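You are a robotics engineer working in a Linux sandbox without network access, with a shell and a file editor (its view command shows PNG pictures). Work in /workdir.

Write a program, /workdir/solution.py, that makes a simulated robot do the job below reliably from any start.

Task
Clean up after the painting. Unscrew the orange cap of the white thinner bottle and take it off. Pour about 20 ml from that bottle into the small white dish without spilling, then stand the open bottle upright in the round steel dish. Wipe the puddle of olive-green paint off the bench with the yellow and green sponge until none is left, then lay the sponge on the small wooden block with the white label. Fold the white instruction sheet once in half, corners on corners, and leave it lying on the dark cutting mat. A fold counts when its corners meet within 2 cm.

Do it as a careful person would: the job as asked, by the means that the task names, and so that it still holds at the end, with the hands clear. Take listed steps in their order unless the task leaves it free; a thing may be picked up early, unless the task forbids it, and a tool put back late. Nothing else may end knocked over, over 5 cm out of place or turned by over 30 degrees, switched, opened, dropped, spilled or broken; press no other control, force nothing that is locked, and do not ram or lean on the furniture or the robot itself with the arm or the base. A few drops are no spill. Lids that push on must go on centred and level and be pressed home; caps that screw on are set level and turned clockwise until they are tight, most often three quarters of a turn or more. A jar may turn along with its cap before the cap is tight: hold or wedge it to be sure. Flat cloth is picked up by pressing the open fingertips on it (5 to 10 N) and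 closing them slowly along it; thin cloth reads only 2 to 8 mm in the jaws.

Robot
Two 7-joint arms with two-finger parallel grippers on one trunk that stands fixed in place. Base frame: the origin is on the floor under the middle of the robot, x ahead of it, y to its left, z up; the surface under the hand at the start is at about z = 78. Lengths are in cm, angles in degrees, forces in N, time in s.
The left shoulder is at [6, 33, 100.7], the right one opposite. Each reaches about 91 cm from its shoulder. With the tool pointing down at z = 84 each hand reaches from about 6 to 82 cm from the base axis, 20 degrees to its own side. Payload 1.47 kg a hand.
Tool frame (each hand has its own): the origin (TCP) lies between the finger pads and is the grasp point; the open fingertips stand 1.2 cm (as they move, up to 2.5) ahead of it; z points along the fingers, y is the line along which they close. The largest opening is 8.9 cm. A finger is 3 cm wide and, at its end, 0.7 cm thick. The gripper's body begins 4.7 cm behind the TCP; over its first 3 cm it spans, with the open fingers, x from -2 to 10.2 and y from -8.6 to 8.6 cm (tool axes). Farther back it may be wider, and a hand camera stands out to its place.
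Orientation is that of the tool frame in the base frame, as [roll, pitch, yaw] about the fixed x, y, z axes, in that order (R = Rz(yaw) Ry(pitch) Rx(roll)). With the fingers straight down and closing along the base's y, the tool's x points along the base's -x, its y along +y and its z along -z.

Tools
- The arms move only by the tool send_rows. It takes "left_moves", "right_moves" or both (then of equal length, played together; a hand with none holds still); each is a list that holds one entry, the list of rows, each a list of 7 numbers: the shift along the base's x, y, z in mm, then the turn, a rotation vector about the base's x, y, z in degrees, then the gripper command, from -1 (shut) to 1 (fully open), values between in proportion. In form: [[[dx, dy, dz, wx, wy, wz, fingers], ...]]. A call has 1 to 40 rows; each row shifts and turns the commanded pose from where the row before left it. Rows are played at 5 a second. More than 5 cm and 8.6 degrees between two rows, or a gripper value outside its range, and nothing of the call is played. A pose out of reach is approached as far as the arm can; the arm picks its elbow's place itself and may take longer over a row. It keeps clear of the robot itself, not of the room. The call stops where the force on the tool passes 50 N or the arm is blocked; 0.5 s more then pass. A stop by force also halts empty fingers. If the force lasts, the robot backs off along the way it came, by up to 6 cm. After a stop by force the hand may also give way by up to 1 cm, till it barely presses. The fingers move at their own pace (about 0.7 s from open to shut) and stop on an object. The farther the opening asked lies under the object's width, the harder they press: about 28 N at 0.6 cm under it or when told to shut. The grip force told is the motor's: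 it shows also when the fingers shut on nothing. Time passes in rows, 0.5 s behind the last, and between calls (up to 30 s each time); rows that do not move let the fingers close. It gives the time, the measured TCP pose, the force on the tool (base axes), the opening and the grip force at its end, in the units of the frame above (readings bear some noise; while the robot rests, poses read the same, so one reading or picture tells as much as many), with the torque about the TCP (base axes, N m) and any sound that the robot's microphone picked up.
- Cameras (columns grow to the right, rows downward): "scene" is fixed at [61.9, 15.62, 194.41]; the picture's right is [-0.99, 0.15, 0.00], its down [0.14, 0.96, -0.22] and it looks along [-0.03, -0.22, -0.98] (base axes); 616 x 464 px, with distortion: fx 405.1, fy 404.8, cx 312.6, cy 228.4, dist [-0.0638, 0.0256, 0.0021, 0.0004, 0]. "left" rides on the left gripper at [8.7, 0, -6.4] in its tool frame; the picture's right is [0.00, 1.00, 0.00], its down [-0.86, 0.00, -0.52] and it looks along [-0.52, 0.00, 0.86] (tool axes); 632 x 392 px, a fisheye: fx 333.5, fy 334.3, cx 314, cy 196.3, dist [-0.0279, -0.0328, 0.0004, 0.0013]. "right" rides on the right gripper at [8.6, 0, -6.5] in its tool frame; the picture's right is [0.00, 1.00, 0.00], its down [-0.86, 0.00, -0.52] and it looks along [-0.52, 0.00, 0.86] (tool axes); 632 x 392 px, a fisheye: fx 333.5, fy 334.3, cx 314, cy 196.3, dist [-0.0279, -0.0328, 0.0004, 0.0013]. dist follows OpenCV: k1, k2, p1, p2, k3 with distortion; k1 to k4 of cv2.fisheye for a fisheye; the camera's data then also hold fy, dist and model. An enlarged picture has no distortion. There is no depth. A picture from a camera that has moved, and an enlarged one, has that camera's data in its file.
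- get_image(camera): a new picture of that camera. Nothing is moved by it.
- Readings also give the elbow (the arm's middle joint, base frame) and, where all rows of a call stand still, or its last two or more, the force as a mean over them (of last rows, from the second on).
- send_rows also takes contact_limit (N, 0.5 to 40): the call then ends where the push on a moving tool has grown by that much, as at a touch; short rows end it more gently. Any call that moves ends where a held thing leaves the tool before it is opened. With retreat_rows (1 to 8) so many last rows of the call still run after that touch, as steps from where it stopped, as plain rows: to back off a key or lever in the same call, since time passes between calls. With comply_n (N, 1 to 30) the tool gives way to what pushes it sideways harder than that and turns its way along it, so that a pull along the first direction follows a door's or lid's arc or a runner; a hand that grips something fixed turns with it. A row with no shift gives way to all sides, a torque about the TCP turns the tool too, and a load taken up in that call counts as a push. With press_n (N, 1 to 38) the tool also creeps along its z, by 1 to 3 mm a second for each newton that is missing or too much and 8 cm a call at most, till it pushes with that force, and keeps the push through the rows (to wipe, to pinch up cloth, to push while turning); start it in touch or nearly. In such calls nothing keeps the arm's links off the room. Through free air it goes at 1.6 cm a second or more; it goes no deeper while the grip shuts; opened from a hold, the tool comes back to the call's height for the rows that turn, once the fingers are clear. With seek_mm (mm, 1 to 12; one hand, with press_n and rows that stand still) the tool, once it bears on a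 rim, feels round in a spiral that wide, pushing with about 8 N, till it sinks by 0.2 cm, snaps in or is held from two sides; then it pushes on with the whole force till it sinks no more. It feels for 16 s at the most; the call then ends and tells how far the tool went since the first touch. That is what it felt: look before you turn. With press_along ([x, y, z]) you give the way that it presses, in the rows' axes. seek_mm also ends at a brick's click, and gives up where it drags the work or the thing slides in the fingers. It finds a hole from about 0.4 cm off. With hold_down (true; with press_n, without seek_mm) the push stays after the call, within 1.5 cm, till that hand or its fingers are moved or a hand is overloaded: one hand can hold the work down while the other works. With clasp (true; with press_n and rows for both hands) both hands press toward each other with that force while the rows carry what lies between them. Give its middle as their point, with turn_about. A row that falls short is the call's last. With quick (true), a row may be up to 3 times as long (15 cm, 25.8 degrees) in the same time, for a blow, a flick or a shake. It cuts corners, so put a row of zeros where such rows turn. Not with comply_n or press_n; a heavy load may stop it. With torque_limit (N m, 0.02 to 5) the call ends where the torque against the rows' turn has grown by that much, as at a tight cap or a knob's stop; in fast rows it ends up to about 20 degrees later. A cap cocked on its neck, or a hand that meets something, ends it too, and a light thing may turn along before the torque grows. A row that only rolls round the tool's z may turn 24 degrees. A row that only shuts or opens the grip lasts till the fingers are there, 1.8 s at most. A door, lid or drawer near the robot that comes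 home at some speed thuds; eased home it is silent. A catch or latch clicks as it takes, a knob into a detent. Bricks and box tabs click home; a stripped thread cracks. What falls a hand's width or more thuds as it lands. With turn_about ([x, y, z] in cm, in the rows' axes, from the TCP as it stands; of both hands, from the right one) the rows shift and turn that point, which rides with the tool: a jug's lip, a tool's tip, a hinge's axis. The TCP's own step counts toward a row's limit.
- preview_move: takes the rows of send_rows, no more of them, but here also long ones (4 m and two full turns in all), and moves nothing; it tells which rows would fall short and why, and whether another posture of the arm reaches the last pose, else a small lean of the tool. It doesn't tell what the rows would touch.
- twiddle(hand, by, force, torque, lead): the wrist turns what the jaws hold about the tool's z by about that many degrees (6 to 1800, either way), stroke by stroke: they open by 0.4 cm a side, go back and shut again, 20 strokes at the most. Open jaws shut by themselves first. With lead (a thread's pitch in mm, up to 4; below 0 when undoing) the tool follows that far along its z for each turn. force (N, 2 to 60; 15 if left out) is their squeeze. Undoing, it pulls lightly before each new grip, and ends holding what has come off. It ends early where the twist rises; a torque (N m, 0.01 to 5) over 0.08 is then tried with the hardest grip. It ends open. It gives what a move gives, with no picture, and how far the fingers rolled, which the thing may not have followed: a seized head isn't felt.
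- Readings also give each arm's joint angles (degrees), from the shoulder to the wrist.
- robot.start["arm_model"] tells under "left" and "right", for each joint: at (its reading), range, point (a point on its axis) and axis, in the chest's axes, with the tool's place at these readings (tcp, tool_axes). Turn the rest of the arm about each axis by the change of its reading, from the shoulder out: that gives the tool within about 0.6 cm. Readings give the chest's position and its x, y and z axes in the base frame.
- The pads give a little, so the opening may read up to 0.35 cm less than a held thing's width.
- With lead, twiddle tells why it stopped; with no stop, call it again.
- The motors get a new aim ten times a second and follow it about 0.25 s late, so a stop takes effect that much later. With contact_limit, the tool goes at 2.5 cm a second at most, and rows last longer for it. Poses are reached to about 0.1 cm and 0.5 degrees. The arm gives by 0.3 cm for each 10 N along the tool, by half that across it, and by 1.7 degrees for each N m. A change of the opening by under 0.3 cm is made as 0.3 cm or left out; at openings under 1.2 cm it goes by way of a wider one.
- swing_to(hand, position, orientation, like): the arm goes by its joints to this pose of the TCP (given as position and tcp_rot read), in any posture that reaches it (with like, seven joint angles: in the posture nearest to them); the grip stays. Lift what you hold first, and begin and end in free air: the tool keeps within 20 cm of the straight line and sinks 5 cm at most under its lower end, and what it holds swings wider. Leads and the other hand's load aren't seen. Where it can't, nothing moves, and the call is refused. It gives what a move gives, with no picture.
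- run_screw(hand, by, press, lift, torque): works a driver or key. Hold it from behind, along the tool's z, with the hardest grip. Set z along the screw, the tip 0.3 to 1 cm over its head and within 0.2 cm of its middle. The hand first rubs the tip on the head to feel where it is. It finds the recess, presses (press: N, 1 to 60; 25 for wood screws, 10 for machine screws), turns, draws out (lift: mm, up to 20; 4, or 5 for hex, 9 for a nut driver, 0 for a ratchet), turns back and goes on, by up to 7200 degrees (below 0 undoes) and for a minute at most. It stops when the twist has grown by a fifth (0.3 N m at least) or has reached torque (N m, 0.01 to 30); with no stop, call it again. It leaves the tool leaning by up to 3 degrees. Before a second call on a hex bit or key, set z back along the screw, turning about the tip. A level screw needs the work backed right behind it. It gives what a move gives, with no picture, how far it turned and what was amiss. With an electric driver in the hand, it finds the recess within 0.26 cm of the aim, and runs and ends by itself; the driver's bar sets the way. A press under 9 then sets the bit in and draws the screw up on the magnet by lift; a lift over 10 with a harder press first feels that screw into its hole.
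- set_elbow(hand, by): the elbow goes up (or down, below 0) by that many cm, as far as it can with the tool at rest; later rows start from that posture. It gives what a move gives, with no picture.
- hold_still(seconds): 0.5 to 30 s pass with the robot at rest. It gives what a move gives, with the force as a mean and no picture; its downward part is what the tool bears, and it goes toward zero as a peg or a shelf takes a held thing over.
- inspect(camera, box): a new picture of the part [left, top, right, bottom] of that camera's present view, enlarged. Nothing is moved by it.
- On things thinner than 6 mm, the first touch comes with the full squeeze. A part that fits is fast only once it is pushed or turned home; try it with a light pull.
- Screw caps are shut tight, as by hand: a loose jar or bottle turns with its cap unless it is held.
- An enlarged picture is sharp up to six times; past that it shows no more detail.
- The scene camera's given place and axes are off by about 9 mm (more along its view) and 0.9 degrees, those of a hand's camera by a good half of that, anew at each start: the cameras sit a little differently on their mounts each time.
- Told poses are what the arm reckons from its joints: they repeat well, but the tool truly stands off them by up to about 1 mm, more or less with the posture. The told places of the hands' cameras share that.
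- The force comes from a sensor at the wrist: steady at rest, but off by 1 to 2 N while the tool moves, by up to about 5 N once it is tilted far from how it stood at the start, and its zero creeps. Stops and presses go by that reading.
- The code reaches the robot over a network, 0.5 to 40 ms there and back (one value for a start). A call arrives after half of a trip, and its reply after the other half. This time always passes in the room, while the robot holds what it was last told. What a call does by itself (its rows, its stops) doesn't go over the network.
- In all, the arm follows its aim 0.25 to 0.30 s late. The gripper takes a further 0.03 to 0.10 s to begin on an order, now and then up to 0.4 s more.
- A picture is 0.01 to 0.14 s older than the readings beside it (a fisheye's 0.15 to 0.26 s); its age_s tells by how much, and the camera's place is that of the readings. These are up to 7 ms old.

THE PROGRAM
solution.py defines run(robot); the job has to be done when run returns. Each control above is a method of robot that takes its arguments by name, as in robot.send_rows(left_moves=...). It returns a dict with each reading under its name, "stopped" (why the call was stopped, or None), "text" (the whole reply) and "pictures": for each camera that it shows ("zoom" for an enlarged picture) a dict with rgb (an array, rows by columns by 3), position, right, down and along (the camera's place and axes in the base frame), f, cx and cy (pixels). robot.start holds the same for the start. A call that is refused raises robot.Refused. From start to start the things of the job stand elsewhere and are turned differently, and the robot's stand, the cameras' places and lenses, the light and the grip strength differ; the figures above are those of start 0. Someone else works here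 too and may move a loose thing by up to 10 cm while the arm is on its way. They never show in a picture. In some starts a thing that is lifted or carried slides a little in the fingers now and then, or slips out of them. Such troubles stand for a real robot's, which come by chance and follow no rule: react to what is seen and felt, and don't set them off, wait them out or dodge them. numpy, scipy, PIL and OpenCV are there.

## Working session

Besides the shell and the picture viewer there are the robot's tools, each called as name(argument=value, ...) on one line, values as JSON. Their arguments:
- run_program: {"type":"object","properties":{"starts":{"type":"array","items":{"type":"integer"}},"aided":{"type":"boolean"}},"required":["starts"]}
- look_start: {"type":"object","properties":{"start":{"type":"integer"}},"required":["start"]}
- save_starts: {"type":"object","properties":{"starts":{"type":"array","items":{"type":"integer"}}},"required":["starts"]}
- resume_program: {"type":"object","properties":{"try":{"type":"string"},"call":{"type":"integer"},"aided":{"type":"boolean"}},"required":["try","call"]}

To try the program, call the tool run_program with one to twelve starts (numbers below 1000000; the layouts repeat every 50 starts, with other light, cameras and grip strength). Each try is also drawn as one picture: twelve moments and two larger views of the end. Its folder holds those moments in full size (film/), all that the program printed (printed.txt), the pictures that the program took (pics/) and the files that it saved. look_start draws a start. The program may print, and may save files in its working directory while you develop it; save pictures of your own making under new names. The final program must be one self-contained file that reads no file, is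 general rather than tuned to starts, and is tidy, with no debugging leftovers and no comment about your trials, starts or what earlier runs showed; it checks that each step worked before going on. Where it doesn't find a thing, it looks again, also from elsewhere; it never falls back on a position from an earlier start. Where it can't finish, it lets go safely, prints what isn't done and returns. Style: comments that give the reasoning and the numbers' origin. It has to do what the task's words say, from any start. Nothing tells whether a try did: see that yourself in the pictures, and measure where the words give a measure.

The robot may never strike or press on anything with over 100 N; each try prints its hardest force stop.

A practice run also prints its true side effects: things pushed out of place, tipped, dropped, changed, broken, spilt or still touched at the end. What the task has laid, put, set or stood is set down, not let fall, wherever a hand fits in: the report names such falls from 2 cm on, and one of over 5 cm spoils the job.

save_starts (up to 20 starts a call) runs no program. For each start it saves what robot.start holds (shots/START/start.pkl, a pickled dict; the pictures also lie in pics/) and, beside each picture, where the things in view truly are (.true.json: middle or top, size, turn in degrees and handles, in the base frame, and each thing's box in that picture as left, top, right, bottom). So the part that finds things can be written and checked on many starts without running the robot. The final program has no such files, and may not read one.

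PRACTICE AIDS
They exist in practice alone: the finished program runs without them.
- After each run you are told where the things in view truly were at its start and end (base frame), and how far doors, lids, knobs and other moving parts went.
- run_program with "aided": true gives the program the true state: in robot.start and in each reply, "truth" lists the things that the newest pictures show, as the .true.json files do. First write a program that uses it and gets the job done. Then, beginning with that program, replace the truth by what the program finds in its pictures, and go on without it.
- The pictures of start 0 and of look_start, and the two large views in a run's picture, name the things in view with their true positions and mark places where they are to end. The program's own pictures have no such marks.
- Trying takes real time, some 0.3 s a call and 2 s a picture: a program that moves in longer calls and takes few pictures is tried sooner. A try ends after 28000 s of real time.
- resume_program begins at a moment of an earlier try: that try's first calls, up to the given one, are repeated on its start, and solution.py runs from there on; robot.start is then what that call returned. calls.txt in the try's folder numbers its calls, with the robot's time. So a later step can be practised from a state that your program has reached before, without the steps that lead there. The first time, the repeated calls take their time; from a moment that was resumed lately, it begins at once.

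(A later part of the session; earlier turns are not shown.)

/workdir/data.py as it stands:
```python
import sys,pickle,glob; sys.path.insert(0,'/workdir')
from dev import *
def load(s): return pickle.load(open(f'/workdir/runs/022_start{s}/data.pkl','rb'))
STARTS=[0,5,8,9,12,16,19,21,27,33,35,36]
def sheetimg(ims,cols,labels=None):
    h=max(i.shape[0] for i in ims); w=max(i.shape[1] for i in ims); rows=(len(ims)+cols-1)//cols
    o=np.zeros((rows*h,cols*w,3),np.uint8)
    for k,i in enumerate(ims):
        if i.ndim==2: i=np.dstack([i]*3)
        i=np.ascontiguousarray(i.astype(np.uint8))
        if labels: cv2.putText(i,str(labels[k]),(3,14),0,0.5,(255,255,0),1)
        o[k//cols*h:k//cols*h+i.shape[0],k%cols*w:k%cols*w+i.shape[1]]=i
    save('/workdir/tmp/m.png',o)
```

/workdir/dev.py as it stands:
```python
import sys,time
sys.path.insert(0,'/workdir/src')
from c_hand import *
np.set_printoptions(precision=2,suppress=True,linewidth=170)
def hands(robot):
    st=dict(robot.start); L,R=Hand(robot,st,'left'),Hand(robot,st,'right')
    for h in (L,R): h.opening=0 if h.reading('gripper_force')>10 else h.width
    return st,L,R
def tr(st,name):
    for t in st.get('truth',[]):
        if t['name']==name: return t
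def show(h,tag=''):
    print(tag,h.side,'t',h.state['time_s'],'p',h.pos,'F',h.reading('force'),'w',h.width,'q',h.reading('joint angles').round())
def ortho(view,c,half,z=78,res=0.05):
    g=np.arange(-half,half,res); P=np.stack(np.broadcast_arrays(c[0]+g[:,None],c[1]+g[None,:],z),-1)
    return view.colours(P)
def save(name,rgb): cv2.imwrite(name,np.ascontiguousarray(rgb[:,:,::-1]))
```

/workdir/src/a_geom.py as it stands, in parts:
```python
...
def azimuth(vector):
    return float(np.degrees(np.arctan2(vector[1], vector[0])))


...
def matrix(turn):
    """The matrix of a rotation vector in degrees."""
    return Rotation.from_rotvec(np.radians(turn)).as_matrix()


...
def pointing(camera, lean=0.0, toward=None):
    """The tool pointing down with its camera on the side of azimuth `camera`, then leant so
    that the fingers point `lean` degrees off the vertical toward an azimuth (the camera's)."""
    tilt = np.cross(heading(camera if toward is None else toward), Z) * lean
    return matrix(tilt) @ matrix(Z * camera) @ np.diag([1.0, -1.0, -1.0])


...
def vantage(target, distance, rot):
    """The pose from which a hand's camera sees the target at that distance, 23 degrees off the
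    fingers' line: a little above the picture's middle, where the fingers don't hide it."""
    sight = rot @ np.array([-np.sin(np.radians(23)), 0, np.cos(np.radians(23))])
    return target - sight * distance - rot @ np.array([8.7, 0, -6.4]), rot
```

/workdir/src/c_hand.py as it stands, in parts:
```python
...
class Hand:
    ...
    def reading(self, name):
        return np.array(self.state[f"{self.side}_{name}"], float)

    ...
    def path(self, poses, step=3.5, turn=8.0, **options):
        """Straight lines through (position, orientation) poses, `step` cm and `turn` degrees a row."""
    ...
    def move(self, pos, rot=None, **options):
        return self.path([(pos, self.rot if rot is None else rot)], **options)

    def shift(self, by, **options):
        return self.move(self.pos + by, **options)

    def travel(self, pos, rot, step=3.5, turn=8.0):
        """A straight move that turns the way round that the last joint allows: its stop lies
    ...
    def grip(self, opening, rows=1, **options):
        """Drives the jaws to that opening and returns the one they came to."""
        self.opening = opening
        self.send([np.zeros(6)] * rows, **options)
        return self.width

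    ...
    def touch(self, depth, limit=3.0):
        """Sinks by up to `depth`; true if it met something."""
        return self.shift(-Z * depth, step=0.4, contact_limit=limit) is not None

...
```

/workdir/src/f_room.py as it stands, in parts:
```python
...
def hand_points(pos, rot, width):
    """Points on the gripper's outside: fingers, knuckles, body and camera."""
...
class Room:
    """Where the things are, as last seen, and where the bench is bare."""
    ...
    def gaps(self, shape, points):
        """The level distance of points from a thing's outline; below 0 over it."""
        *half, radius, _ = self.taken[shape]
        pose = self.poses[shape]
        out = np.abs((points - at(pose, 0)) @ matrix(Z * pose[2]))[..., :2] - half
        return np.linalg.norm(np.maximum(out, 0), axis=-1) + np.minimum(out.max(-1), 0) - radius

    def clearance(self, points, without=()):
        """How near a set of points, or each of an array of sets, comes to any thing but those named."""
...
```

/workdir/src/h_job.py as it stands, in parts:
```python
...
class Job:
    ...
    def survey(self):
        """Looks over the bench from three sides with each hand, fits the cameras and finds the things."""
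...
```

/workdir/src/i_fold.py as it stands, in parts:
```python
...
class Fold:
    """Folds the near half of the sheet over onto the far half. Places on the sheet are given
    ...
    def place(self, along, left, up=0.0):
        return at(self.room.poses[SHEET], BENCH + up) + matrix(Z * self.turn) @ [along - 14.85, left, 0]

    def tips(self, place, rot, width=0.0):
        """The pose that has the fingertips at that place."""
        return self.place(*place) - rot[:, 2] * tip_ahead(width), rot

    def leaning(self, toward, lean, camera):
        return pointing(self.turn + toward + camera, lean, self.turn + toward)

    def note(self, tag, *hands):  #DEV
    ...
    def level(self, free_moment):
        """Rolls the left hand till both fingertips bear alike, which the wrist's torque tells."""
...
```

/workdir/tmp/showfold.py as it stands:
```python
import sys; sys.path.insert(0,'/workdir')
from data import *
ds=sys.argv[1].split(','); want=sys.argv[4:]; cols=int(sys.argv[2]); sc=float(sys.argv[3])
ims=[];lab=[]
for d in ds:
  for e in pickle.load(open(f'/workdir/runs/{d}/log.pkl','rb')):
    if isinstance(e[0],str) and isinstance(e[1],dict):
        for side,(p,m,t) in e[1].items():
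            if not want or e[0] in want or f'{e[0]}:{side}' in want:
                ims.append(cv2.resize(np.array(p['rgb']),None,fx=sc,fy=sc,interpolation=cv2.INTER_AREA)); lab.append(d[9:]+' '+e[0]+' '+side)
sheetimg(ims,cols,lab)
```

View /workdir/tmp/m.png

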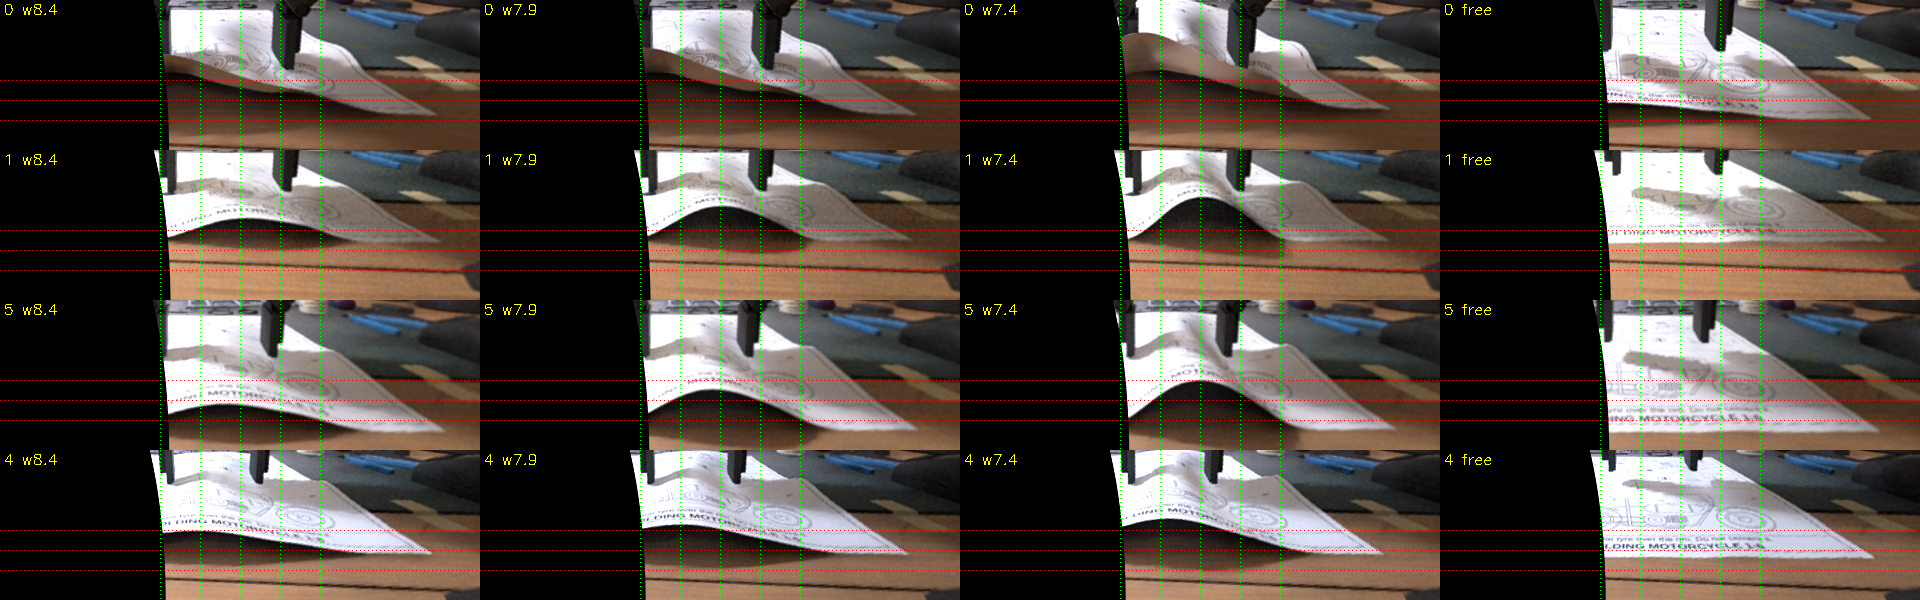

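```bash
cd /workdir; cat > tmp/rooms.py <<'E'
import sys; sys.path.insert(0,'/workdir')
from data import *
from i_fold import *
T=pickle.load(open('/workdir/tmp/alltruth.pkl','rb'))
def room_of(s,final=True):
    t=T[s]; t=t if isinstance(t,list) else list(t.values()); d={x['name']:x for x in t}
    r=Room()
    def pose(n):
        x=d[n]; c=x.get('centre',x.get('top')); return np.r_[c[:2],x.get('yaw',0)]
    c=np.array(d['instruction sheet']['own_corners']); r.poses[SHEET]=np.r_[c.mean(0)[:2],azimuth(c[2]+c[3]-c[0]-c[1])]
    r.poses[DISH]=pose('white mixing dish'); r.poses[STEEL]=pose('dish'); r.poses[BLOCK]=pose('wooden display base')
    if final: r.poses[BOTTLE]=pose('dish'); r.taken[BLOCK]=(7,5,0,83.0)
    else: r.poses[CAP]=pose('thinner bottle'); r.poses[SPONGE]=pose('sponge')
    return r,d
if __name__=='__main__':
    print(room_of(0)[1]['wooden display base'])
    for s in sorted(T):
        r,d=room_of(s); p=r.poses[SHEET]; M=matrix(Z*p[2])
        loc=lambda sh:((at(r.poses[sh],0)-at(p,0))@M+[14.85,0,0])[:2].round().astype(int).tolist()
        edge=at(p,78)+np.array([[-14.85,y,0] for y in np.arange(-13,10.6,.5)])@M.T
        gap=min(r.gaps(sh,edge).min() for sh in (DISH,STEEL,BLOCK))
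        rot=pointing(p[2]+90,48,p[2]); pos=at(p,78)+M@[-14.85-3,-2.5,0.65]-rot[:,2]*2.6
        print(s,p[:2].round(),'dish',loc(DISH),'steel',loc(STEEL),'block',loc(BLOCK),'gap',gap.round(1),'blade',r.clearance(hand_points(pos,rot,0),[SHEET]).round(1))
E
python tmp/rooms.py
```

```text
{'name': 'wooden display base', 'centre': [34.2, -17.6, 78.9], 'size': [10.0, 14.0, 1.8], 'yaw': -127.0, 'tilt': 0, 'foot_top_z': [78.0, 79.7], 'box': [60, 1, 165, 146]}
0 [71.  2.] dish [-8, -30] steel [-21, 24] block [-23, -17] gap 14.8 blade 7.2
1 [66. -3.] dish [-19, -17] steel [-2, 44] block [-20, -30] gap 16.5 blade 8.6
2 [71.  2.] dish [-24, 3] steel [0, 34] block [-24, -33] gap 18.3 blade 6.8
3 [66.  2.] dish [-20, -27] steel [-7, 48] block [-18, -43] gap 21.3 blade 18.1
4 [66. -3.] dish [-8, -27] steel [-6, 24] block [-11, -11] gap 2.0 blade -0.6
5 [66.  8.] dish [-15, -6] steel [-17, 25] block [-21, -42] gap 11.9 blade 0.1
6 [66. -3.] dish [-5, -18] steel [-1, 36] block [-25, -39] gap 3.3 blade 10.2
7 [66.  2.] dish [-17, -9] steel [-4, 27] block [-19, -24] gap 11.2 blade 0.7
8 [66.  8.] dish [-25, -7] steel [-4, 40] block [-11, -9] gap 3.8 blade -3.0
9 [66. -3.] dish [-5, -16] steel [-12, 19] block [-25, -41] gap 2.0 blade 5.6
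10 [66. -3.] dish [-16, -4] steel [-10, 42] block [-20, -25] gap 12.8 blade -0.1
11 [71.  2.] dish [-5, -23] steel [-11, 21] block [-24, -39] gap 7.5 blade 7.7
12 [71. -3.] dish [-22, 7] steel [0, 35] block [-21, -13] gap 14.4 blade 3.7
13 [66.  2.] dish [-9, -31] steel [-8, 42] block [-21, -29] gap 16.5 blade 17.4
14 [66. -3.] dish [-20, -8] steel [-9, 43] block [-24, -27] gap 16.6 blade 2.8
15 [66. -3.] dish [-19, -10] steel [-13, 41] block [-17, -24] gap 12.1 blade 3.0
16 [66.  2.] dish [-24, -4] steel [-3, 29] block [-19, -46] gap 12.7 blade 6.7
17 [66.  2.] dish [-11, -12] steel [-2, 45] block [-15, -44] gap 7.2 blade 3.2
18 [66.  2.] dish [-24, -1] steel [-16, 20] block [-10, -39] gap 13.2 blade 6.7
19 [61.  2.] dish [-19, -20] steel [-17, 39] block [-11, -38] gap 16.9 blade 10.8
20 [66.  8.] dish [-25, 0] steel [-17, 40] block [-16, -41] gap 21.2 blade 7.2
21 [61. -3.] dish [-18, -18] steel [-11, 44] block [-21, -36] gap 15.4 blade 9.1
22 [66.  2.] dish [-20, -23] steel [-1, 42] block [-14, -39] gap 19.0 blade 14.2
23 [66.  2.] dish [-9, -5] steel [-1, 21] block [-24, -31] gap 4.8 blade 0.3
24 [66. -3.] dish [-7, -23] steel [-21, 38] block [-23, -35] gap 8.9 blade 14.3
25 [66.  2.] dish [-22, 6] steel [-12, 36] block [-24, -28] gap 19.1 blade 6.1
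26 [61. -3.] dish [-7, -21] steel [-16, 40] block [-18, -7] gap 7.2 blade -3.2
27 [61. -3.] dish [-4, -27] steel [-6, 39] block [-14, -12] gap 7.0 blade 0.8
28 [61.  2.] dish [-7, -8] steel [-10, 36] block [-21, -38] gap 3.8 blade 0.6
29 [66.  2.] dish [-19, -8] steel [-1, 37] block [-14, -36] gap 16.0 blade 2.2
30 [66. -3.] dish [-10, -7] steel [-11, 37] block [-24, -27] gap 6.6 blade 0.5
31 [66. -3.] dish [-17, -9] steel [-4, 47] block [-20, -38] gap 13.3 blade 0.6
32 [71. -3.] dish [-5, -31] steel [-11, 40] block [-22, -18] gap 13.9 blade 8.9
33 [71. -3.] dish [-10, -7] steel [-11, 39] block [-25, -43] gap 7.0 blade 0.6
34 [61.  2.] dish [-7, -11] steel [0, 31] block [-22, -7] gap 3.2 blade 2.5
35 [66.  8.] dish [-20, -6] steel [-10, 43] block [-25, -33] gap 16.4 blade 2.2
36 [66.  8.] dish [-27, -30] steel [-10, 18] block [-11, -24] gap 7.3 blade 4.9
37 [66.  2.] dish [-22, -4] steel [-20, 37] block [-19, -28] gap 16.1 blade 4.9
38 [66. -3.] dish [-10, -4] steel [1, 42] block [-21, -34] gap 6.2 blade -0.1
39 [61.  2.] dish [-16, -8] steel [0, 38] block [-21, -37] gap 12.3 blade 0.3
```

```bash
cd /workdir; cat >> expa.py <<'E'
def v2(j,f,second):
    L,R=j.left,j.right
    L.opening,R.opening=OPEN,0
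    rot=pointing(f.turn,10)
    L.travel(*f.tips((11,0,20),rot,OPEN)); L.move(*f.tips((11,0,1.5),rot,OPEN)); m=L.reading('moment'); L.touch(3)
    drag=f.place(-np.clip(j.room.poses[SHEET][0]-66,0.5,4),-2.5)-f.place(0,0)
    L.shift(drag,step=0.5,press_n=3); j.room.poses[SHEET]=j.room.poses[SHEET]+drag
    f.level(m); L.grip(7.3,rows=5,press_n=8)
    blade=f.leaning(0,46,90)
    R.travel(*f.tips((-8,-3,18),blade)); R.travel(*f.tips((-3,0,6),blade)); R.move(*f.tips((-2,0,0.7),blade),step=2)
    f.note('arch',R)
    R.path([f.tips(p,blade) for p in ((0.8,0,0.7),(2.0,0,1.2))],step=0.7); f.note('in',R)
    L.grip(OPEN,rows=3,press_n=5)
    R.move(*f.tips((4.5,0,2.5),blade),step=0.7); f.note('deep',R)
    L.shift(2*Z,step=1); L.shift(f.place(4,3,7)-f.place(0,0))
    watch=lambda: L.travel(*vantage(f.place(27,2),32,f.leaning(-65,40,0)))
    if second:
        hold=f.leaning(-55,40,0); L.opening=5
        L.travel(*f.tips((25,7,8),hold,5)); L.move(*f.tips((25,7,2.5),hold,5)); L.touch(2.5,limit=4); L.shift(-0.3*Z)
    else: watch()
    f.note('far',L,R)
    fork=f.leaning(0,40,0)
    R.move(*f.tips((4.5,0,3.5),fork),step=1); f.note('rolled',R)
    R.opening=OPEN; R.move(*f.tips((4.5,0,3.5),fork,OPEN)); R.grip(OPEN); f.note('fork',R)
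    R.path([f.tips(p,fork,OPEN) for p in ((7.5,0,6),(10.5,0,8),(13.5,0,8.7))],step=1)
    if second:
        f.note('held',R); L.shift(2*Z,step=1); L.shift(f.place(0,10,6)-f.place(0,0)); watch()
    f.note('up',L,R)
    for k,p in enumerate(((17,0,8.5),(19.5,0,7),(21,0,5),(21.5,0,3),(21.5,0,1.7))):
        R.move(*f.tips(p,fork,OPEN),step=1); f.note(f'over{k}',L,R)
    R.touch(1.8); f.note('pressed',L,R)
    R.move(*f.tips((21,0,5),fork,OPEN),step=1); f.note('again',L,R)
def run2(robot,plan):
    start=int(re.search(r'start(\d+)',os.getcwd()).group(1))
    with open('log.txt','w',buffering=1) as fl, contextlib.redirect_stdout(fl):
        j=Job(robot); f=Fold(j)
        try: j.survey(); plan[start](j,f)
        except Exception: traceback.print_exc(file=fl)
    pickle.dump(j.log,open('log.pkl','wb'))
E
cat > solution.py <<'E'
import sys; sys.path.insert(0,'/workdir')
from expa import *
import expa
def run(robot): expa.run2(robot,{s:(lambda j,f,a=a:v2(j,f,a)) for s,a in ((32,1),(3,1),(13,0),(19,0))})
E
```

```text
(no output)
```

run_program(starts=[32,3,13,19], aided=true)

```text
start 32: the program ran to its end; ended at 93 s after 70 calls; force stops 0; side effects: sponge was laid on the spill, not wiped over it; picture: runs/028_start32/film.png
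truly, at the start (base frame, cm): thinner bottle middle [44.5, -38.6, 83.8], turned 132.0 degrees; white mixing dish middle [53.2, -34.6, 79.1], turned 104.0 degrees; dish top [42.3, 35.7, 79.4], turned -42.0 degrees; sponge middle [35.9, 12.5, 79.6]; wooden display base middle [35.5, -23.1, 78.9], turned -30.0 degrees; instruction sheet middle [70.7, -2.5, 78.3], its own corners [[55.2, 6.8, 78.0], [56.7, -13.9, 78.0], [86.1, -11.8, 78.3], [84.6, 8.9, 78.4]], 100% lying open; cutting mat top [80.3, -1.2, 78.3], turned -90.0 degrees; thinner cap middle [44.5, -38.6, 89.2], turned 132.0 degrees; timer dial middle [62.5, -38.5, 82.8], turned to 0.0 degrees (shut 0.0, open 355.0); kitchen timer middle [62.5, -38.5, 79.7], turned -90.0 degrees; black computer mouse middle [68.0, -26.9, 80.1], turned -87.0 degrees; left mouse button middle [70.3, -25.0, 81.0], turned to -0.0 degrees (shut 0.0, open 2.0); right mouse button middle [70.6, -28.5, 81.0], turned to -0.0 degrees (shut 0.0, open 2.0)
truly, at the end (base frame, cm): thinner bottle middle [44.5, -38.6, 83.8], turned 132.0 degrees; white mixing dish middle [53.2, -34.6, 79.1], turned 104.0 degrees; sponge middle [35.9, 12.5, 79.6]; wooden display base middle [35.5, -23.1, 78.9], turned -30.0 degrees; instruction sheet middle [73.3, -4.9, 79.4], its own corners [[77.8, 5.7, 78.8], [79.3, -15.0, 79.7], [82.7, -14.6, 78.3], [81.2, 6.1, 78.4]], 55% lying open; cutting mat top [80.3, -1.2, 78.3], turned -90.0 degrees; thin wire coil middle [88.4, -4.2, 78.4], turned -90.0 degrees; thick wire coil middle [89.3, -8.8, 78.4], turned -90.0 degrees; thin black wire middle [90.0, 0.7, 78.3]; curved black tubing middle [70.0, 13.8, 78.4]; left mouse button middle [70.3, -25.0, 81.0], turned to -0.0 degrees (shut 0.0, open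 2.0); blue sprue nippers middle [80.9, -23.1, 78.7], turned -90.0 degrees; brown brush cap middle [87.9, -18.8, 81.7], turned -94.0 degrees; black rubber tyre middle [83.7, 12.2, 79.0]; grey silencer middle [92.9, -5.0, 79.0], turned -90.0 degrees; glass cement bottle middle [87.9, -18.8, 80.6], turned -94.0 degrees
truly, parts that move: timer dial turns from 0 (shut) to 355 (open) degrees: 0 at the start, 0 to 0 on the way, 0 at the end; left mouse button turns from 0 (shut) to 2 (open) degrees: -0 at the start, -0 to -0 on the way, -0 at the end; right mouse button turns from 0 (shut) to 2 (open) degrees: -0 at the start, -0 to -0 on the way, -0 at the end; lamp head turns from -25 (shut) to 45 (open) degrees: 0 at the start, 0 to 0 on the way, 0 at the end; scroll wheel turns from 0 (shut) to 360 (open) degrees: 0 at the start, 0 to 0 on the way, 0 at the end; tweezer leg turns from 0 (shut) to 6 (open) degrees: -0 at the start, -0 to -0 on the way, -0 at the end

start 3: the program ran to its end; ended at 97 s after 70 calls; force stops 0; side effects: instructions is still touched; sponge was laid on the spill, not wiped over it; picture: runs/028_start3/film.png
truly, at the start (base frame, cm): thinner bottle middle [42.1, -16.5, 83.8], turned 103.0 degrees; white mixing dish middle [32.4, -26.8, 79.1], turned 88.0 degrees; dish top [40.2, 48.5, 79.4], turned 20.0 degrees; sponge middle [44.1, 17.4, 79.6]; wooden display base middle [35.6, -43.0, 78.9], turned -57.0 degrees; instruction sheet middle [65.7, 2.5, 78.3], its own corners [[50.2, 11.8, 78.0], [51.7, -8.9, 78.0], [81.1, -6.8, 78.3], [79.6, 13.9, 78.4]], 100% lying open; cutting mat top [75.3, 3.8, 78.3], turned -90.0 degrees; thinner cap middle [42.1, -16.5, 89.2], turned 103.0 degrees; timer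 dial middle [57.5, -33.5, 82.8], turned to 0.0 degrees (shut 0.0, open 355.0); kitchen timer middle [57.5, -33.5, 79.7], turned -90.0 degrees; black computer mouse middle [63.0, -21.9, 80.1], turned -87.0 degrees; left mouse button middle [65.3, -20.0, 81.0], turned to -0.0 degrees (shut 0.0, open 2.0); right mouse button middle [65.6, -23.5, 81.0], turned to -0.0 degrees (shut 0.0, open 2.0)
truly, at the end (base frame, cm): thinner bottle middle [42.1, -16.5, 83.8], turned 103.0 degrees; white mixing dish middle [32.4, -26.8, 79.1], turned 88.0 degrees; sponge middle [44.1, 17.4, 79.6]; wooden display base middle [35.6, -43.0, 78.9], turned -57.0 degrees; instruction sheet middle [71.3, 0.5, 79.8], its own corners [[75.5, 11.0, 79.5], [76.4, -9.7, 79.4], [80.7, -9.3, 78.3], [79.5, 11.4, 78.4]], 55% lying open; cutting mat top [75.3, 3.8, 78.3], turned -90.0 degrees; thin wire coil middle [83.4, 0.8, 78.4], turned -90.0 degrees; thick wire coil middle [84.3, -3.8, 78.4], turned -90.0 degrees; thin black wire middle [85.0, 5.7, 78.3]; grey silencer middle [87.9, 0.0, 79.0], turned -90.0 degrees; brown brush cap middle [82.9, -13.8, 81.7], turned -94.0 degrees; long black tubing middle [83.2, 13.4, 78.4]; glass cement bottle middle [82.9, -13.8, 80.6], turned -94.0 degrees; black rubber tyre middle [78.7, 17.2, 79.0]; blue sprue nippers middle [75.9, -18.1, 78.7], turned -90.0 degrees; curved black tubing middle [65.0, 18.8, 78.4]
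truly, parts that move: timer dial turns from 0 (shut) to 355 (open) degrees: 0 at the start, 0 to 0 on the way, 0 at the end; left mouse button turns from 0 (shut) to 2 (open) degrees: -0 at the start, -0 to -0 on the way, -0 at the end; right mouse button turns from 0 (shut) to 2 (open) degrees: -0 at the start, -0 to -0 on the way, -0 at the end; lamp head turns from -25 (shut) to 45 (open) degrees: 0 at the start, 0 to 0 on the way, 0 at the end; scroll wheel turns from 0 (shut) to 360 (open) degrees: 0 at the start, 0 to 0 on the way, 0 at the end; tweezer leg turns from 0 (shut) to 6 (open) degrees: -0 at the start, -0 to -0 on the way, -0 at the end

start 13: the program ran to its end; ended at 88 s after 63 calls; force stops 0; side effects: instructions is still touched; sponge was laid on the spill, not wiped over it; picture: runs/028_start13/film.png
truly, at the start (base frame, cm): thinner bottle middle [43.0, -40.4, 83.8], turned -86.0 degrees; white mixing dish middle [43.8, -29.8, 79.1], turned 137.0 degrees; dish top [39.5, 42.4, 79.4], turned 180.0 degrees; sponge middle [30.9, 27.0, 79.6]; wooden display base middle [32.2, -28.9, 78.9], turned -174.0 degrees; instruction sheet middle [65.7, 2.5, 78.3], its own corners [[50.2, 11.8, 78.0], [51.7, -8.9, 78.0], [81.1, -6.8, 78.3], [79.6, 13.9, 78.4]], 100% lying open; cutting mat top [75.3, 3.8, 78.3], turned -90.0 degrees; thinner cap middle [43.0, -40.4, 89.2], turned -86.0 degrees; timer dial middle [57.5, -33.5, 82.8], turned to 0.0 degrees (shut 0.0, open 355.0); curved black tubing middle [65.0, 18.8, 78.4]; kitchen timer middle [57.5, -33.5, 79.7], turned -90.0 degrees; black computer mouse middle [63.0, -21.9, 80.1], turned -87.0 degrees; narrow sprue middle [69.8, 25.7, 78.7], turned -90.0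 degrees; right mouse button middle [65.6, -23.5, 81.0], turned to -0.0 degrees (shut 0.0, open 2.0); left mouse button middle [65.3, -20.0, 81.0], turned to -0.0 degrees (shut 0.0, open 2.0); black rubber tyre middle [78.7, 17.2, 79.0]
truly, at the end (base frame, cm): thinner bottle middle [43.0, -40.4, 83.8], turned -86.0 degrees; white mixing dish middle [43.8, -29.8, 79.1], turned 137.0 degrees; dish top [39.5, 42.4, 79.4], turned 180.0 degrees; sponge middle [30.9, 27.0, 79.6]; wooden display base middle [32.2, -28.9, 78.9], turned -174.0 degrees; instruction sheet middle [71.7, -1.0, 79.7], its own corners [[75.3, 8.0, 79.6], [75.2, -12.8, 80.6], [83.5, -8.5, 78.3], [79.1, 11.9, 78.4]], 61% lying open; cutting mat top [75.3, 3.8, 78.3], turned -90.0 degrees; thin wire coil middle [83.4, 0.8, 78.4], turned -90.0 degrees; thick wire coil middle [84.3, -3.8, 78.4], turned -90.0 degrees; thin black wire middle [85.0, 5.7, 78.3]; grey silencer middle [87.9, 0.0, 79.0], turned -90.0 degrees; brown brush cap middle [82.9, -13.8, 81.7], turned -94.0 degrees; long black tubing middle [83.2, 13.4, 78.4]; glass cement bottle middle [82.9, -13.8, 80.6], turned -94.0 degrees; black rubber tyre middle [78.7, 17.2, 79.0]; blue sprue nippers middle [75.9, -18.1, 78.7], turned -90.0 degrees
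truly, parts that move: timer dial turns from 0 (shut) to 355 (open) degrees: 0 at the start, 0 to 0 on the way, 0 at the end; right mouse button turns from 0 (shut) to 2 (open) degrees: -0 at the start, -0 to -0 on the way, -0 at the end; left mouse button turns from 0 (shut) to 2 (open) degrees: -0 at the start, -0 to -0 on the way, -0 at the end; lamp head turns from -25 (shut) to 45 (open) degrees: 0 at the start, 0 to 0 on the way, 0 at the end; scroll wheel turns from 0 (shut) to 360 (open) degrees: 0 at the start, 0 to 0 on the way, 0 at the end; tweezer leg turns from 0 (shut) to 6 (open) degrees: -0 at the start, -0 to -0 on the way, -0 at the end

start 19: the program ran to its end; ended at 90 s after 63 calls; force stops 0; side effects: instructions is still touched; sponge was laid on the spill, not wiped over it; picture: runs/028_start19/film.png
truly, at the start (base frame, cm): thinner bottle middle [31.9, -5.9, 83.8], turned -41.0 degrees; white mixing dish middle [28.1, -19.4, 79.1], turned -9.0 degrees; dish top [26.0, 39.1, 79.4], turned -134.0 degrees; sponge middle [39.4, 21.3, 79.6]; wooden display base middle [38.0, -36.9, 78.9], turned 137.0 degrees; instruction sheet middle [60.7, 2.5, 78.3], its own corners [[45.2, 11.8, 78.0], [46.7, -8.9, 78.0], [76.1, -6.8, 78.3], [74.6, 13.9, 78.4]], 100% lying open; cutting mat top [70.3, 3.8, 78.3], turned -90.0 degrees; thinner cap middle [31.9, -5.9, 89.2], turned -41.0 degrees; timer dial middle [52.5, -33.5, 82.8], turned to 0.0 degrees (shut 0.0, open 355.0); left mouse button middle [60.3, -20.0, 81.0], turned to -0.0 degrees (shut 0.0, open 2.0); black computer mouse middle [58.0, -21.9, 80.1], turned -87.0 degrees; right mouse button middle [60.6, -23.5, 81.0], turned to -0.0 degrees (shut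 0.0, open 2.0); kitchen timer middle [52.5, -33.5, 79.7], turned -90.0 degrees; steel parts dish middle [26.0, 39.1, 80.1], turned -134.0 degrees; curved black tubing middle [60.0, 18.8, 78.4]; narrow sprue middle [64.8, 25.7, 78.7], turned -90.0 degrees
truly, at the end (base frame, cm): thinner bottle middle [31.9, -6.0, 83.8], turned -41.0 degrees; white mixing dish middle [28.1, -19.4, 79.1], turned -9.0 degrees; sponge middle [39.4, 21.3, 79.6]; wooden display base middle [38.0, -36.9, 78.9], turned 137.0 degrees; instruction sheet middle [66.3, -0.1, 79.7], its own corners [[69.6, 9.7, 80.1], [70.1, -11.1, 80.8], [77.5, -8.7, 78.3], [74.7, 11.9, 78.4]], 60% lying open; cutting mat top [70.3, 3.8, 78.3], turned -90.0 degrees; thin wire coil middle [78.4, 0.8, 78.4], turned -90.0 degrees; thick wire coil middle [79.3, -3.8, 78.4], turned -90.0 degrees; thin black wire middle [80.0, 5.7, 78.3]; grey silencer middle [82.9, 0.0, 79.0], turned -90.0 degrees; brown brush cap middle [77.9, -13.8, 81.7], turned -94.0 degrees; long black tubing middle [78.2, 13.4, 78.4]; glass cement bottle middle [77.9, -13.8, 80.6], turned -94.0 degrees; black rubber tyre middle [73.7, 17.2, 79.0]; blue sprue nippers middle [70.9, -18.1, 78.7], turned -90.0 degrees; curved black tubing middle [60.0, 18.8, 78.4]
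truly, parts that move: timer dial turns from 0 (shut) to 355 (open) degrees: 0 at the start, 0 to 0 on the way, 0 at the end; left mouse button turns from 0 (shut) to 2 (open) degrees: -0 at the start, -0 to -0 on the way, -0 at the end; right mouse button turns from 0 (shut) to 2 (open) degrees: -0 at the start, -0 to -0 on the way, -0 at the end; scroll wheel turns from 0 (shut) to 360 (open) degrees: 0 at the start, 0 to 0 on the way, 0 at the end; tweezer leg turns from 0 (shut) to 6 (open) degrees: -0 at the start, -0 to -0 on the way, -0 at the end
```

```bash
cd /workdir; for s in 32 3 13 19; do echo == $s; grep -v -e STOP -e found -e calib runs/028_start$s/log.txt | sed 's/\]\].*//; s/[][,]//g' | tr '\n' '|'; echo; done; python tmp/showfold.py 028_start3 4 0.72 arch in deep far rolled held up over0 over1 over2 pressed
```

```text
== 32
  arch 0.8 9.2 3.3 0.9 -10.5 1.8 29.7 -9.9 0.3 29.2 10.5 0.3|  in 0.8 9.2 3.3 0.9 -10.5 1.8 29.7 -9.9 0.3 29.2 10.6 0.3|  deep 2.6 10.2 5.6 3.4 -10.5 6.1 29.6 -10.5 0.3 29.6 10.4 0.4|  far 1.8 10.2 5.8 1.5 -10.4 4.7 30.0 -10.4 0.3 30.0 10.4 0.4|  rolled 2.9 9.4 8.3 1.5 -10.7 4.3 30.0 -10.4 0.3 30.0 10.4 0.4|  fork 2.5 10.4 6.8 2.8 -10.4 7.1 30.0 -10.4 0.3 30.0 10.4 0.4|  held 15.4 10.4 13.7 16.5 -10.4 13.5 30.0 -10.4 0.3 30.0 10.4 0.4|  up 15.4 10.4 13.7 16.5 -10.4 13.5 30.0 -10.4 0.3 30.0 10.4 0.4|  over0 20.0 10.6 12.4 21.3 -10.0 12.1 30.0 -10.4 0.3 30.0 10.4 0.4|  over1 24.0 10.8 8.5 25.5 -9.9 7.3 30.0 -10.4 0.3 30.0 10.4 0.4|  over2 26.1 10.6 3.0 26.4 -10.0 1.5 30.0 -10.4 0.3 30.0 10.4 0.4|  over3 26.3 10.7 0.3 27.2 -10.1 0.4 30.0 -10.4 0.3 30.0 10.4 0.4|  over4 26.5 10.8 0.4 27.2 -10.0 0.4 30.0 -10.4 0.3 30.0 10.4 0.4|  pressed 26.6 10.7 0.8 27.3 -10.0 0.4 30.0 -10.4 0.3 30.1 10.3 0.4|  again 26.6 10.2 0.8 26.6 -10.6 1.7 30.0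 -10.4 0.3 30.0 10.4 0.4|
== 3
  arch 0.4 9.9 0.0 0.6 -9.7 0.0 29.7 -10.3 0.3 29.6 10.4 0.3|  in 0.3 9.7 0.9 0.1 -9.1 0.0 29.6 -10.6 0.3 29.7 10.2 0.3|  deep 2.1 10.5 5.8 1.8 -10.1 5.9 29.5 -10.3 0.3 29.4 10.5 0.4|  far 2.2 10.6 6.4 2.4 -10.1 7.2 29.5 -10.3 0.3 29.5 10.5 0.4|  rolled 3.0 10.0 8.7 2.0 -10.6 6.2 29.5 -10.3 0.3 29.5 10.5 0.4|  fork 2.4 10.5 7.5 2.3 -10.1 7.7 29.5 -10.3 0.3 29.5 10.5 0.4|  held 15.8 10.4 14.7 15.4 -10.2 14.7 29.5 -10.3 0.3 29.5 10.5 0.4|  up 15.9 10.4 14.6 15.5 -10.2 14.7 29.5 -10.3 0.3 29.4 10.6 0.4|  over0 20.7 10.3 12.0 19.7 -10.4 12.1 29.5 -10.3 0.3 29.6 10.4 0.4|  over1 24.9 10.2 5.6 24.1 -10.6 6.0 29.5 -10.3 0.3 29.6 10.4 0.4|  over2 25.5 10.2 0.8 25.0 -10.5 1.5 29.5 -10.3 0.3 29.6 10.4 0.4|  over3 26.6 10.2 0.3 25.9 -10.5 0.6 29.5 -10.3 0.3 29.6 10.4 0.4|  over4 26.7 10.1 0.4 26.0 -10.7 0.8 29.4 -10.3 0.3 29.6 10.4 0.4|  pressed 26.8 10.1 0.4 26.0 -10.6 1.1 29.4 -10.3 0.3 29.6 10.4 0.4|  again 25.6 10.3 1.5 25.1 -10.4 1.4 29.4 -10.3 0.3 29.6 10.4 0.4|
== 13
  arch 0.5 9.6 0.0 0.5 -9.8 0.0 29.6 -10.6 0.3 29.7 10.1 0.3|  in 0.3 9.3 0.1 0.2 -9.4 0.0 29.6 -10.7 0.3 29.7 10.1 0.3|  deep 2.3 10.4 6.0 2.3 -10.4 6.0 29.5 -10.4 0.3 29.6 10.4 0.4|  far 1.9 10.4 5.9 1.9 -10.3 6.2 29.6 -10.4 0.3 29.7 10.4 0.4|  rolled 2.8 8.5 8.3 2.8 -12.0 5.3 30.7 -10.1 0.3 29.5 10.6 0.4|  fork 2.9 6.7 7.8 4.4 -13.7 4.9 32.2 -9.7 0.3 29.4 10.9 0.4|  up 17.1 6.8 13.0 14.8 -13.8 10.8 32.3 -9.7 0.3 29.4 10.9 0.4|  over0 21.1 6.9 11.5 18.6 -13.7 10.2 32.3 -9.7 0.3 29.4 10.9 0.4|  over1 24.8 7.0 5.8 22.3 -13.5 6.4 32.3 -9.7 0.3 29.4 10.9 0.4|  over2 25.4 7.0 0.7 23.4 -13.6 2.4 32.3 -9.7 0.3 29.4 10.9 0.4|  over3 26.2 7.3 0.4 24.0 -13.4 0.3 32.3 -9.7 0.3 29.4 10.9 0.4|  over4 26.4 7.3 0.4 24.5 -13.3 0.3 32.3 -9.7 0.3 29.4 10.9 0.4|  pressed 26.5 7.4 0.4 24.6 -13.3 0.3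 32.3 -9.7 0.3 29.4 10.9 0.4|  again 25.3 7.3 1.6 23.7 -13.4 2.6 32.3 -9.7 0.3 29.3 10.9 0.4|
== 19
  arch 0.5 9.5 0.0 0.7 -10.0 0.0 29.7 -10.6 0.3 29.7 10.2 0.3|  in 0.3 9.3 0.2 0.4 -9.6 0.2 29.6 -10.6 0.3 29.7 10.3 0.3|  deep 2.3 10.4 5.8 2.4 -10.4 6.1 29.7 -10.3 0.3 29.6 10.5 0.4|  far 2.0 10.3 6.1 2.0 -10.4 6.2 29.7 -10.3 0.3 29.6 10.5 0.4|  rolled 2.7 9.0 7.9 2.9 -11.7 6.0 30.5 -10.1 0.3 29.5 10.8 0.4|  fork 2.7 8.9 7.8 3.4 -11.9 6.4 30.9 -9.9 0.3 29.5 10.9 0.4|  up 16.9 8.8 12.8 15.7 -11.9 11.7 31.3 -10.0 0.3 30.1 10.7 0.4|  over0 20.6 9.0 10.4 19.4 -11.7 10.1 31.3 -10.0 0.3 30.1 10.7 0.4|  over1 23.9 8.9 5.8 22.4 -11.9 6.2 31.3 -10.0 0.3 30.1 10.7 0.4|  over2 24.5 9.1 1.4 23.7 -11.7 2.4 31.3 -10.0 0.3 30.1 10.7 0.4|  over3 25.3 9.1 0.4 24.2 -11.7 0.4 31.3 -10.0 0.3 30.0 10.7 0.4|  over4 25.6 9.0 0.4 24.6 -11.6 0.4 31.3 -10.0 0.3 30.1 10.7 0.4|  pressed 25.7 9.1 0.4 24.7 -11.6 0.4 31.3 -9.9 0.3 30.1 10.8 0.4|  again 24.8 9.0 2.1 23.8 -11.8 2.8 31.3 -9.9 0.3 30.0 10.8 0.4|
```

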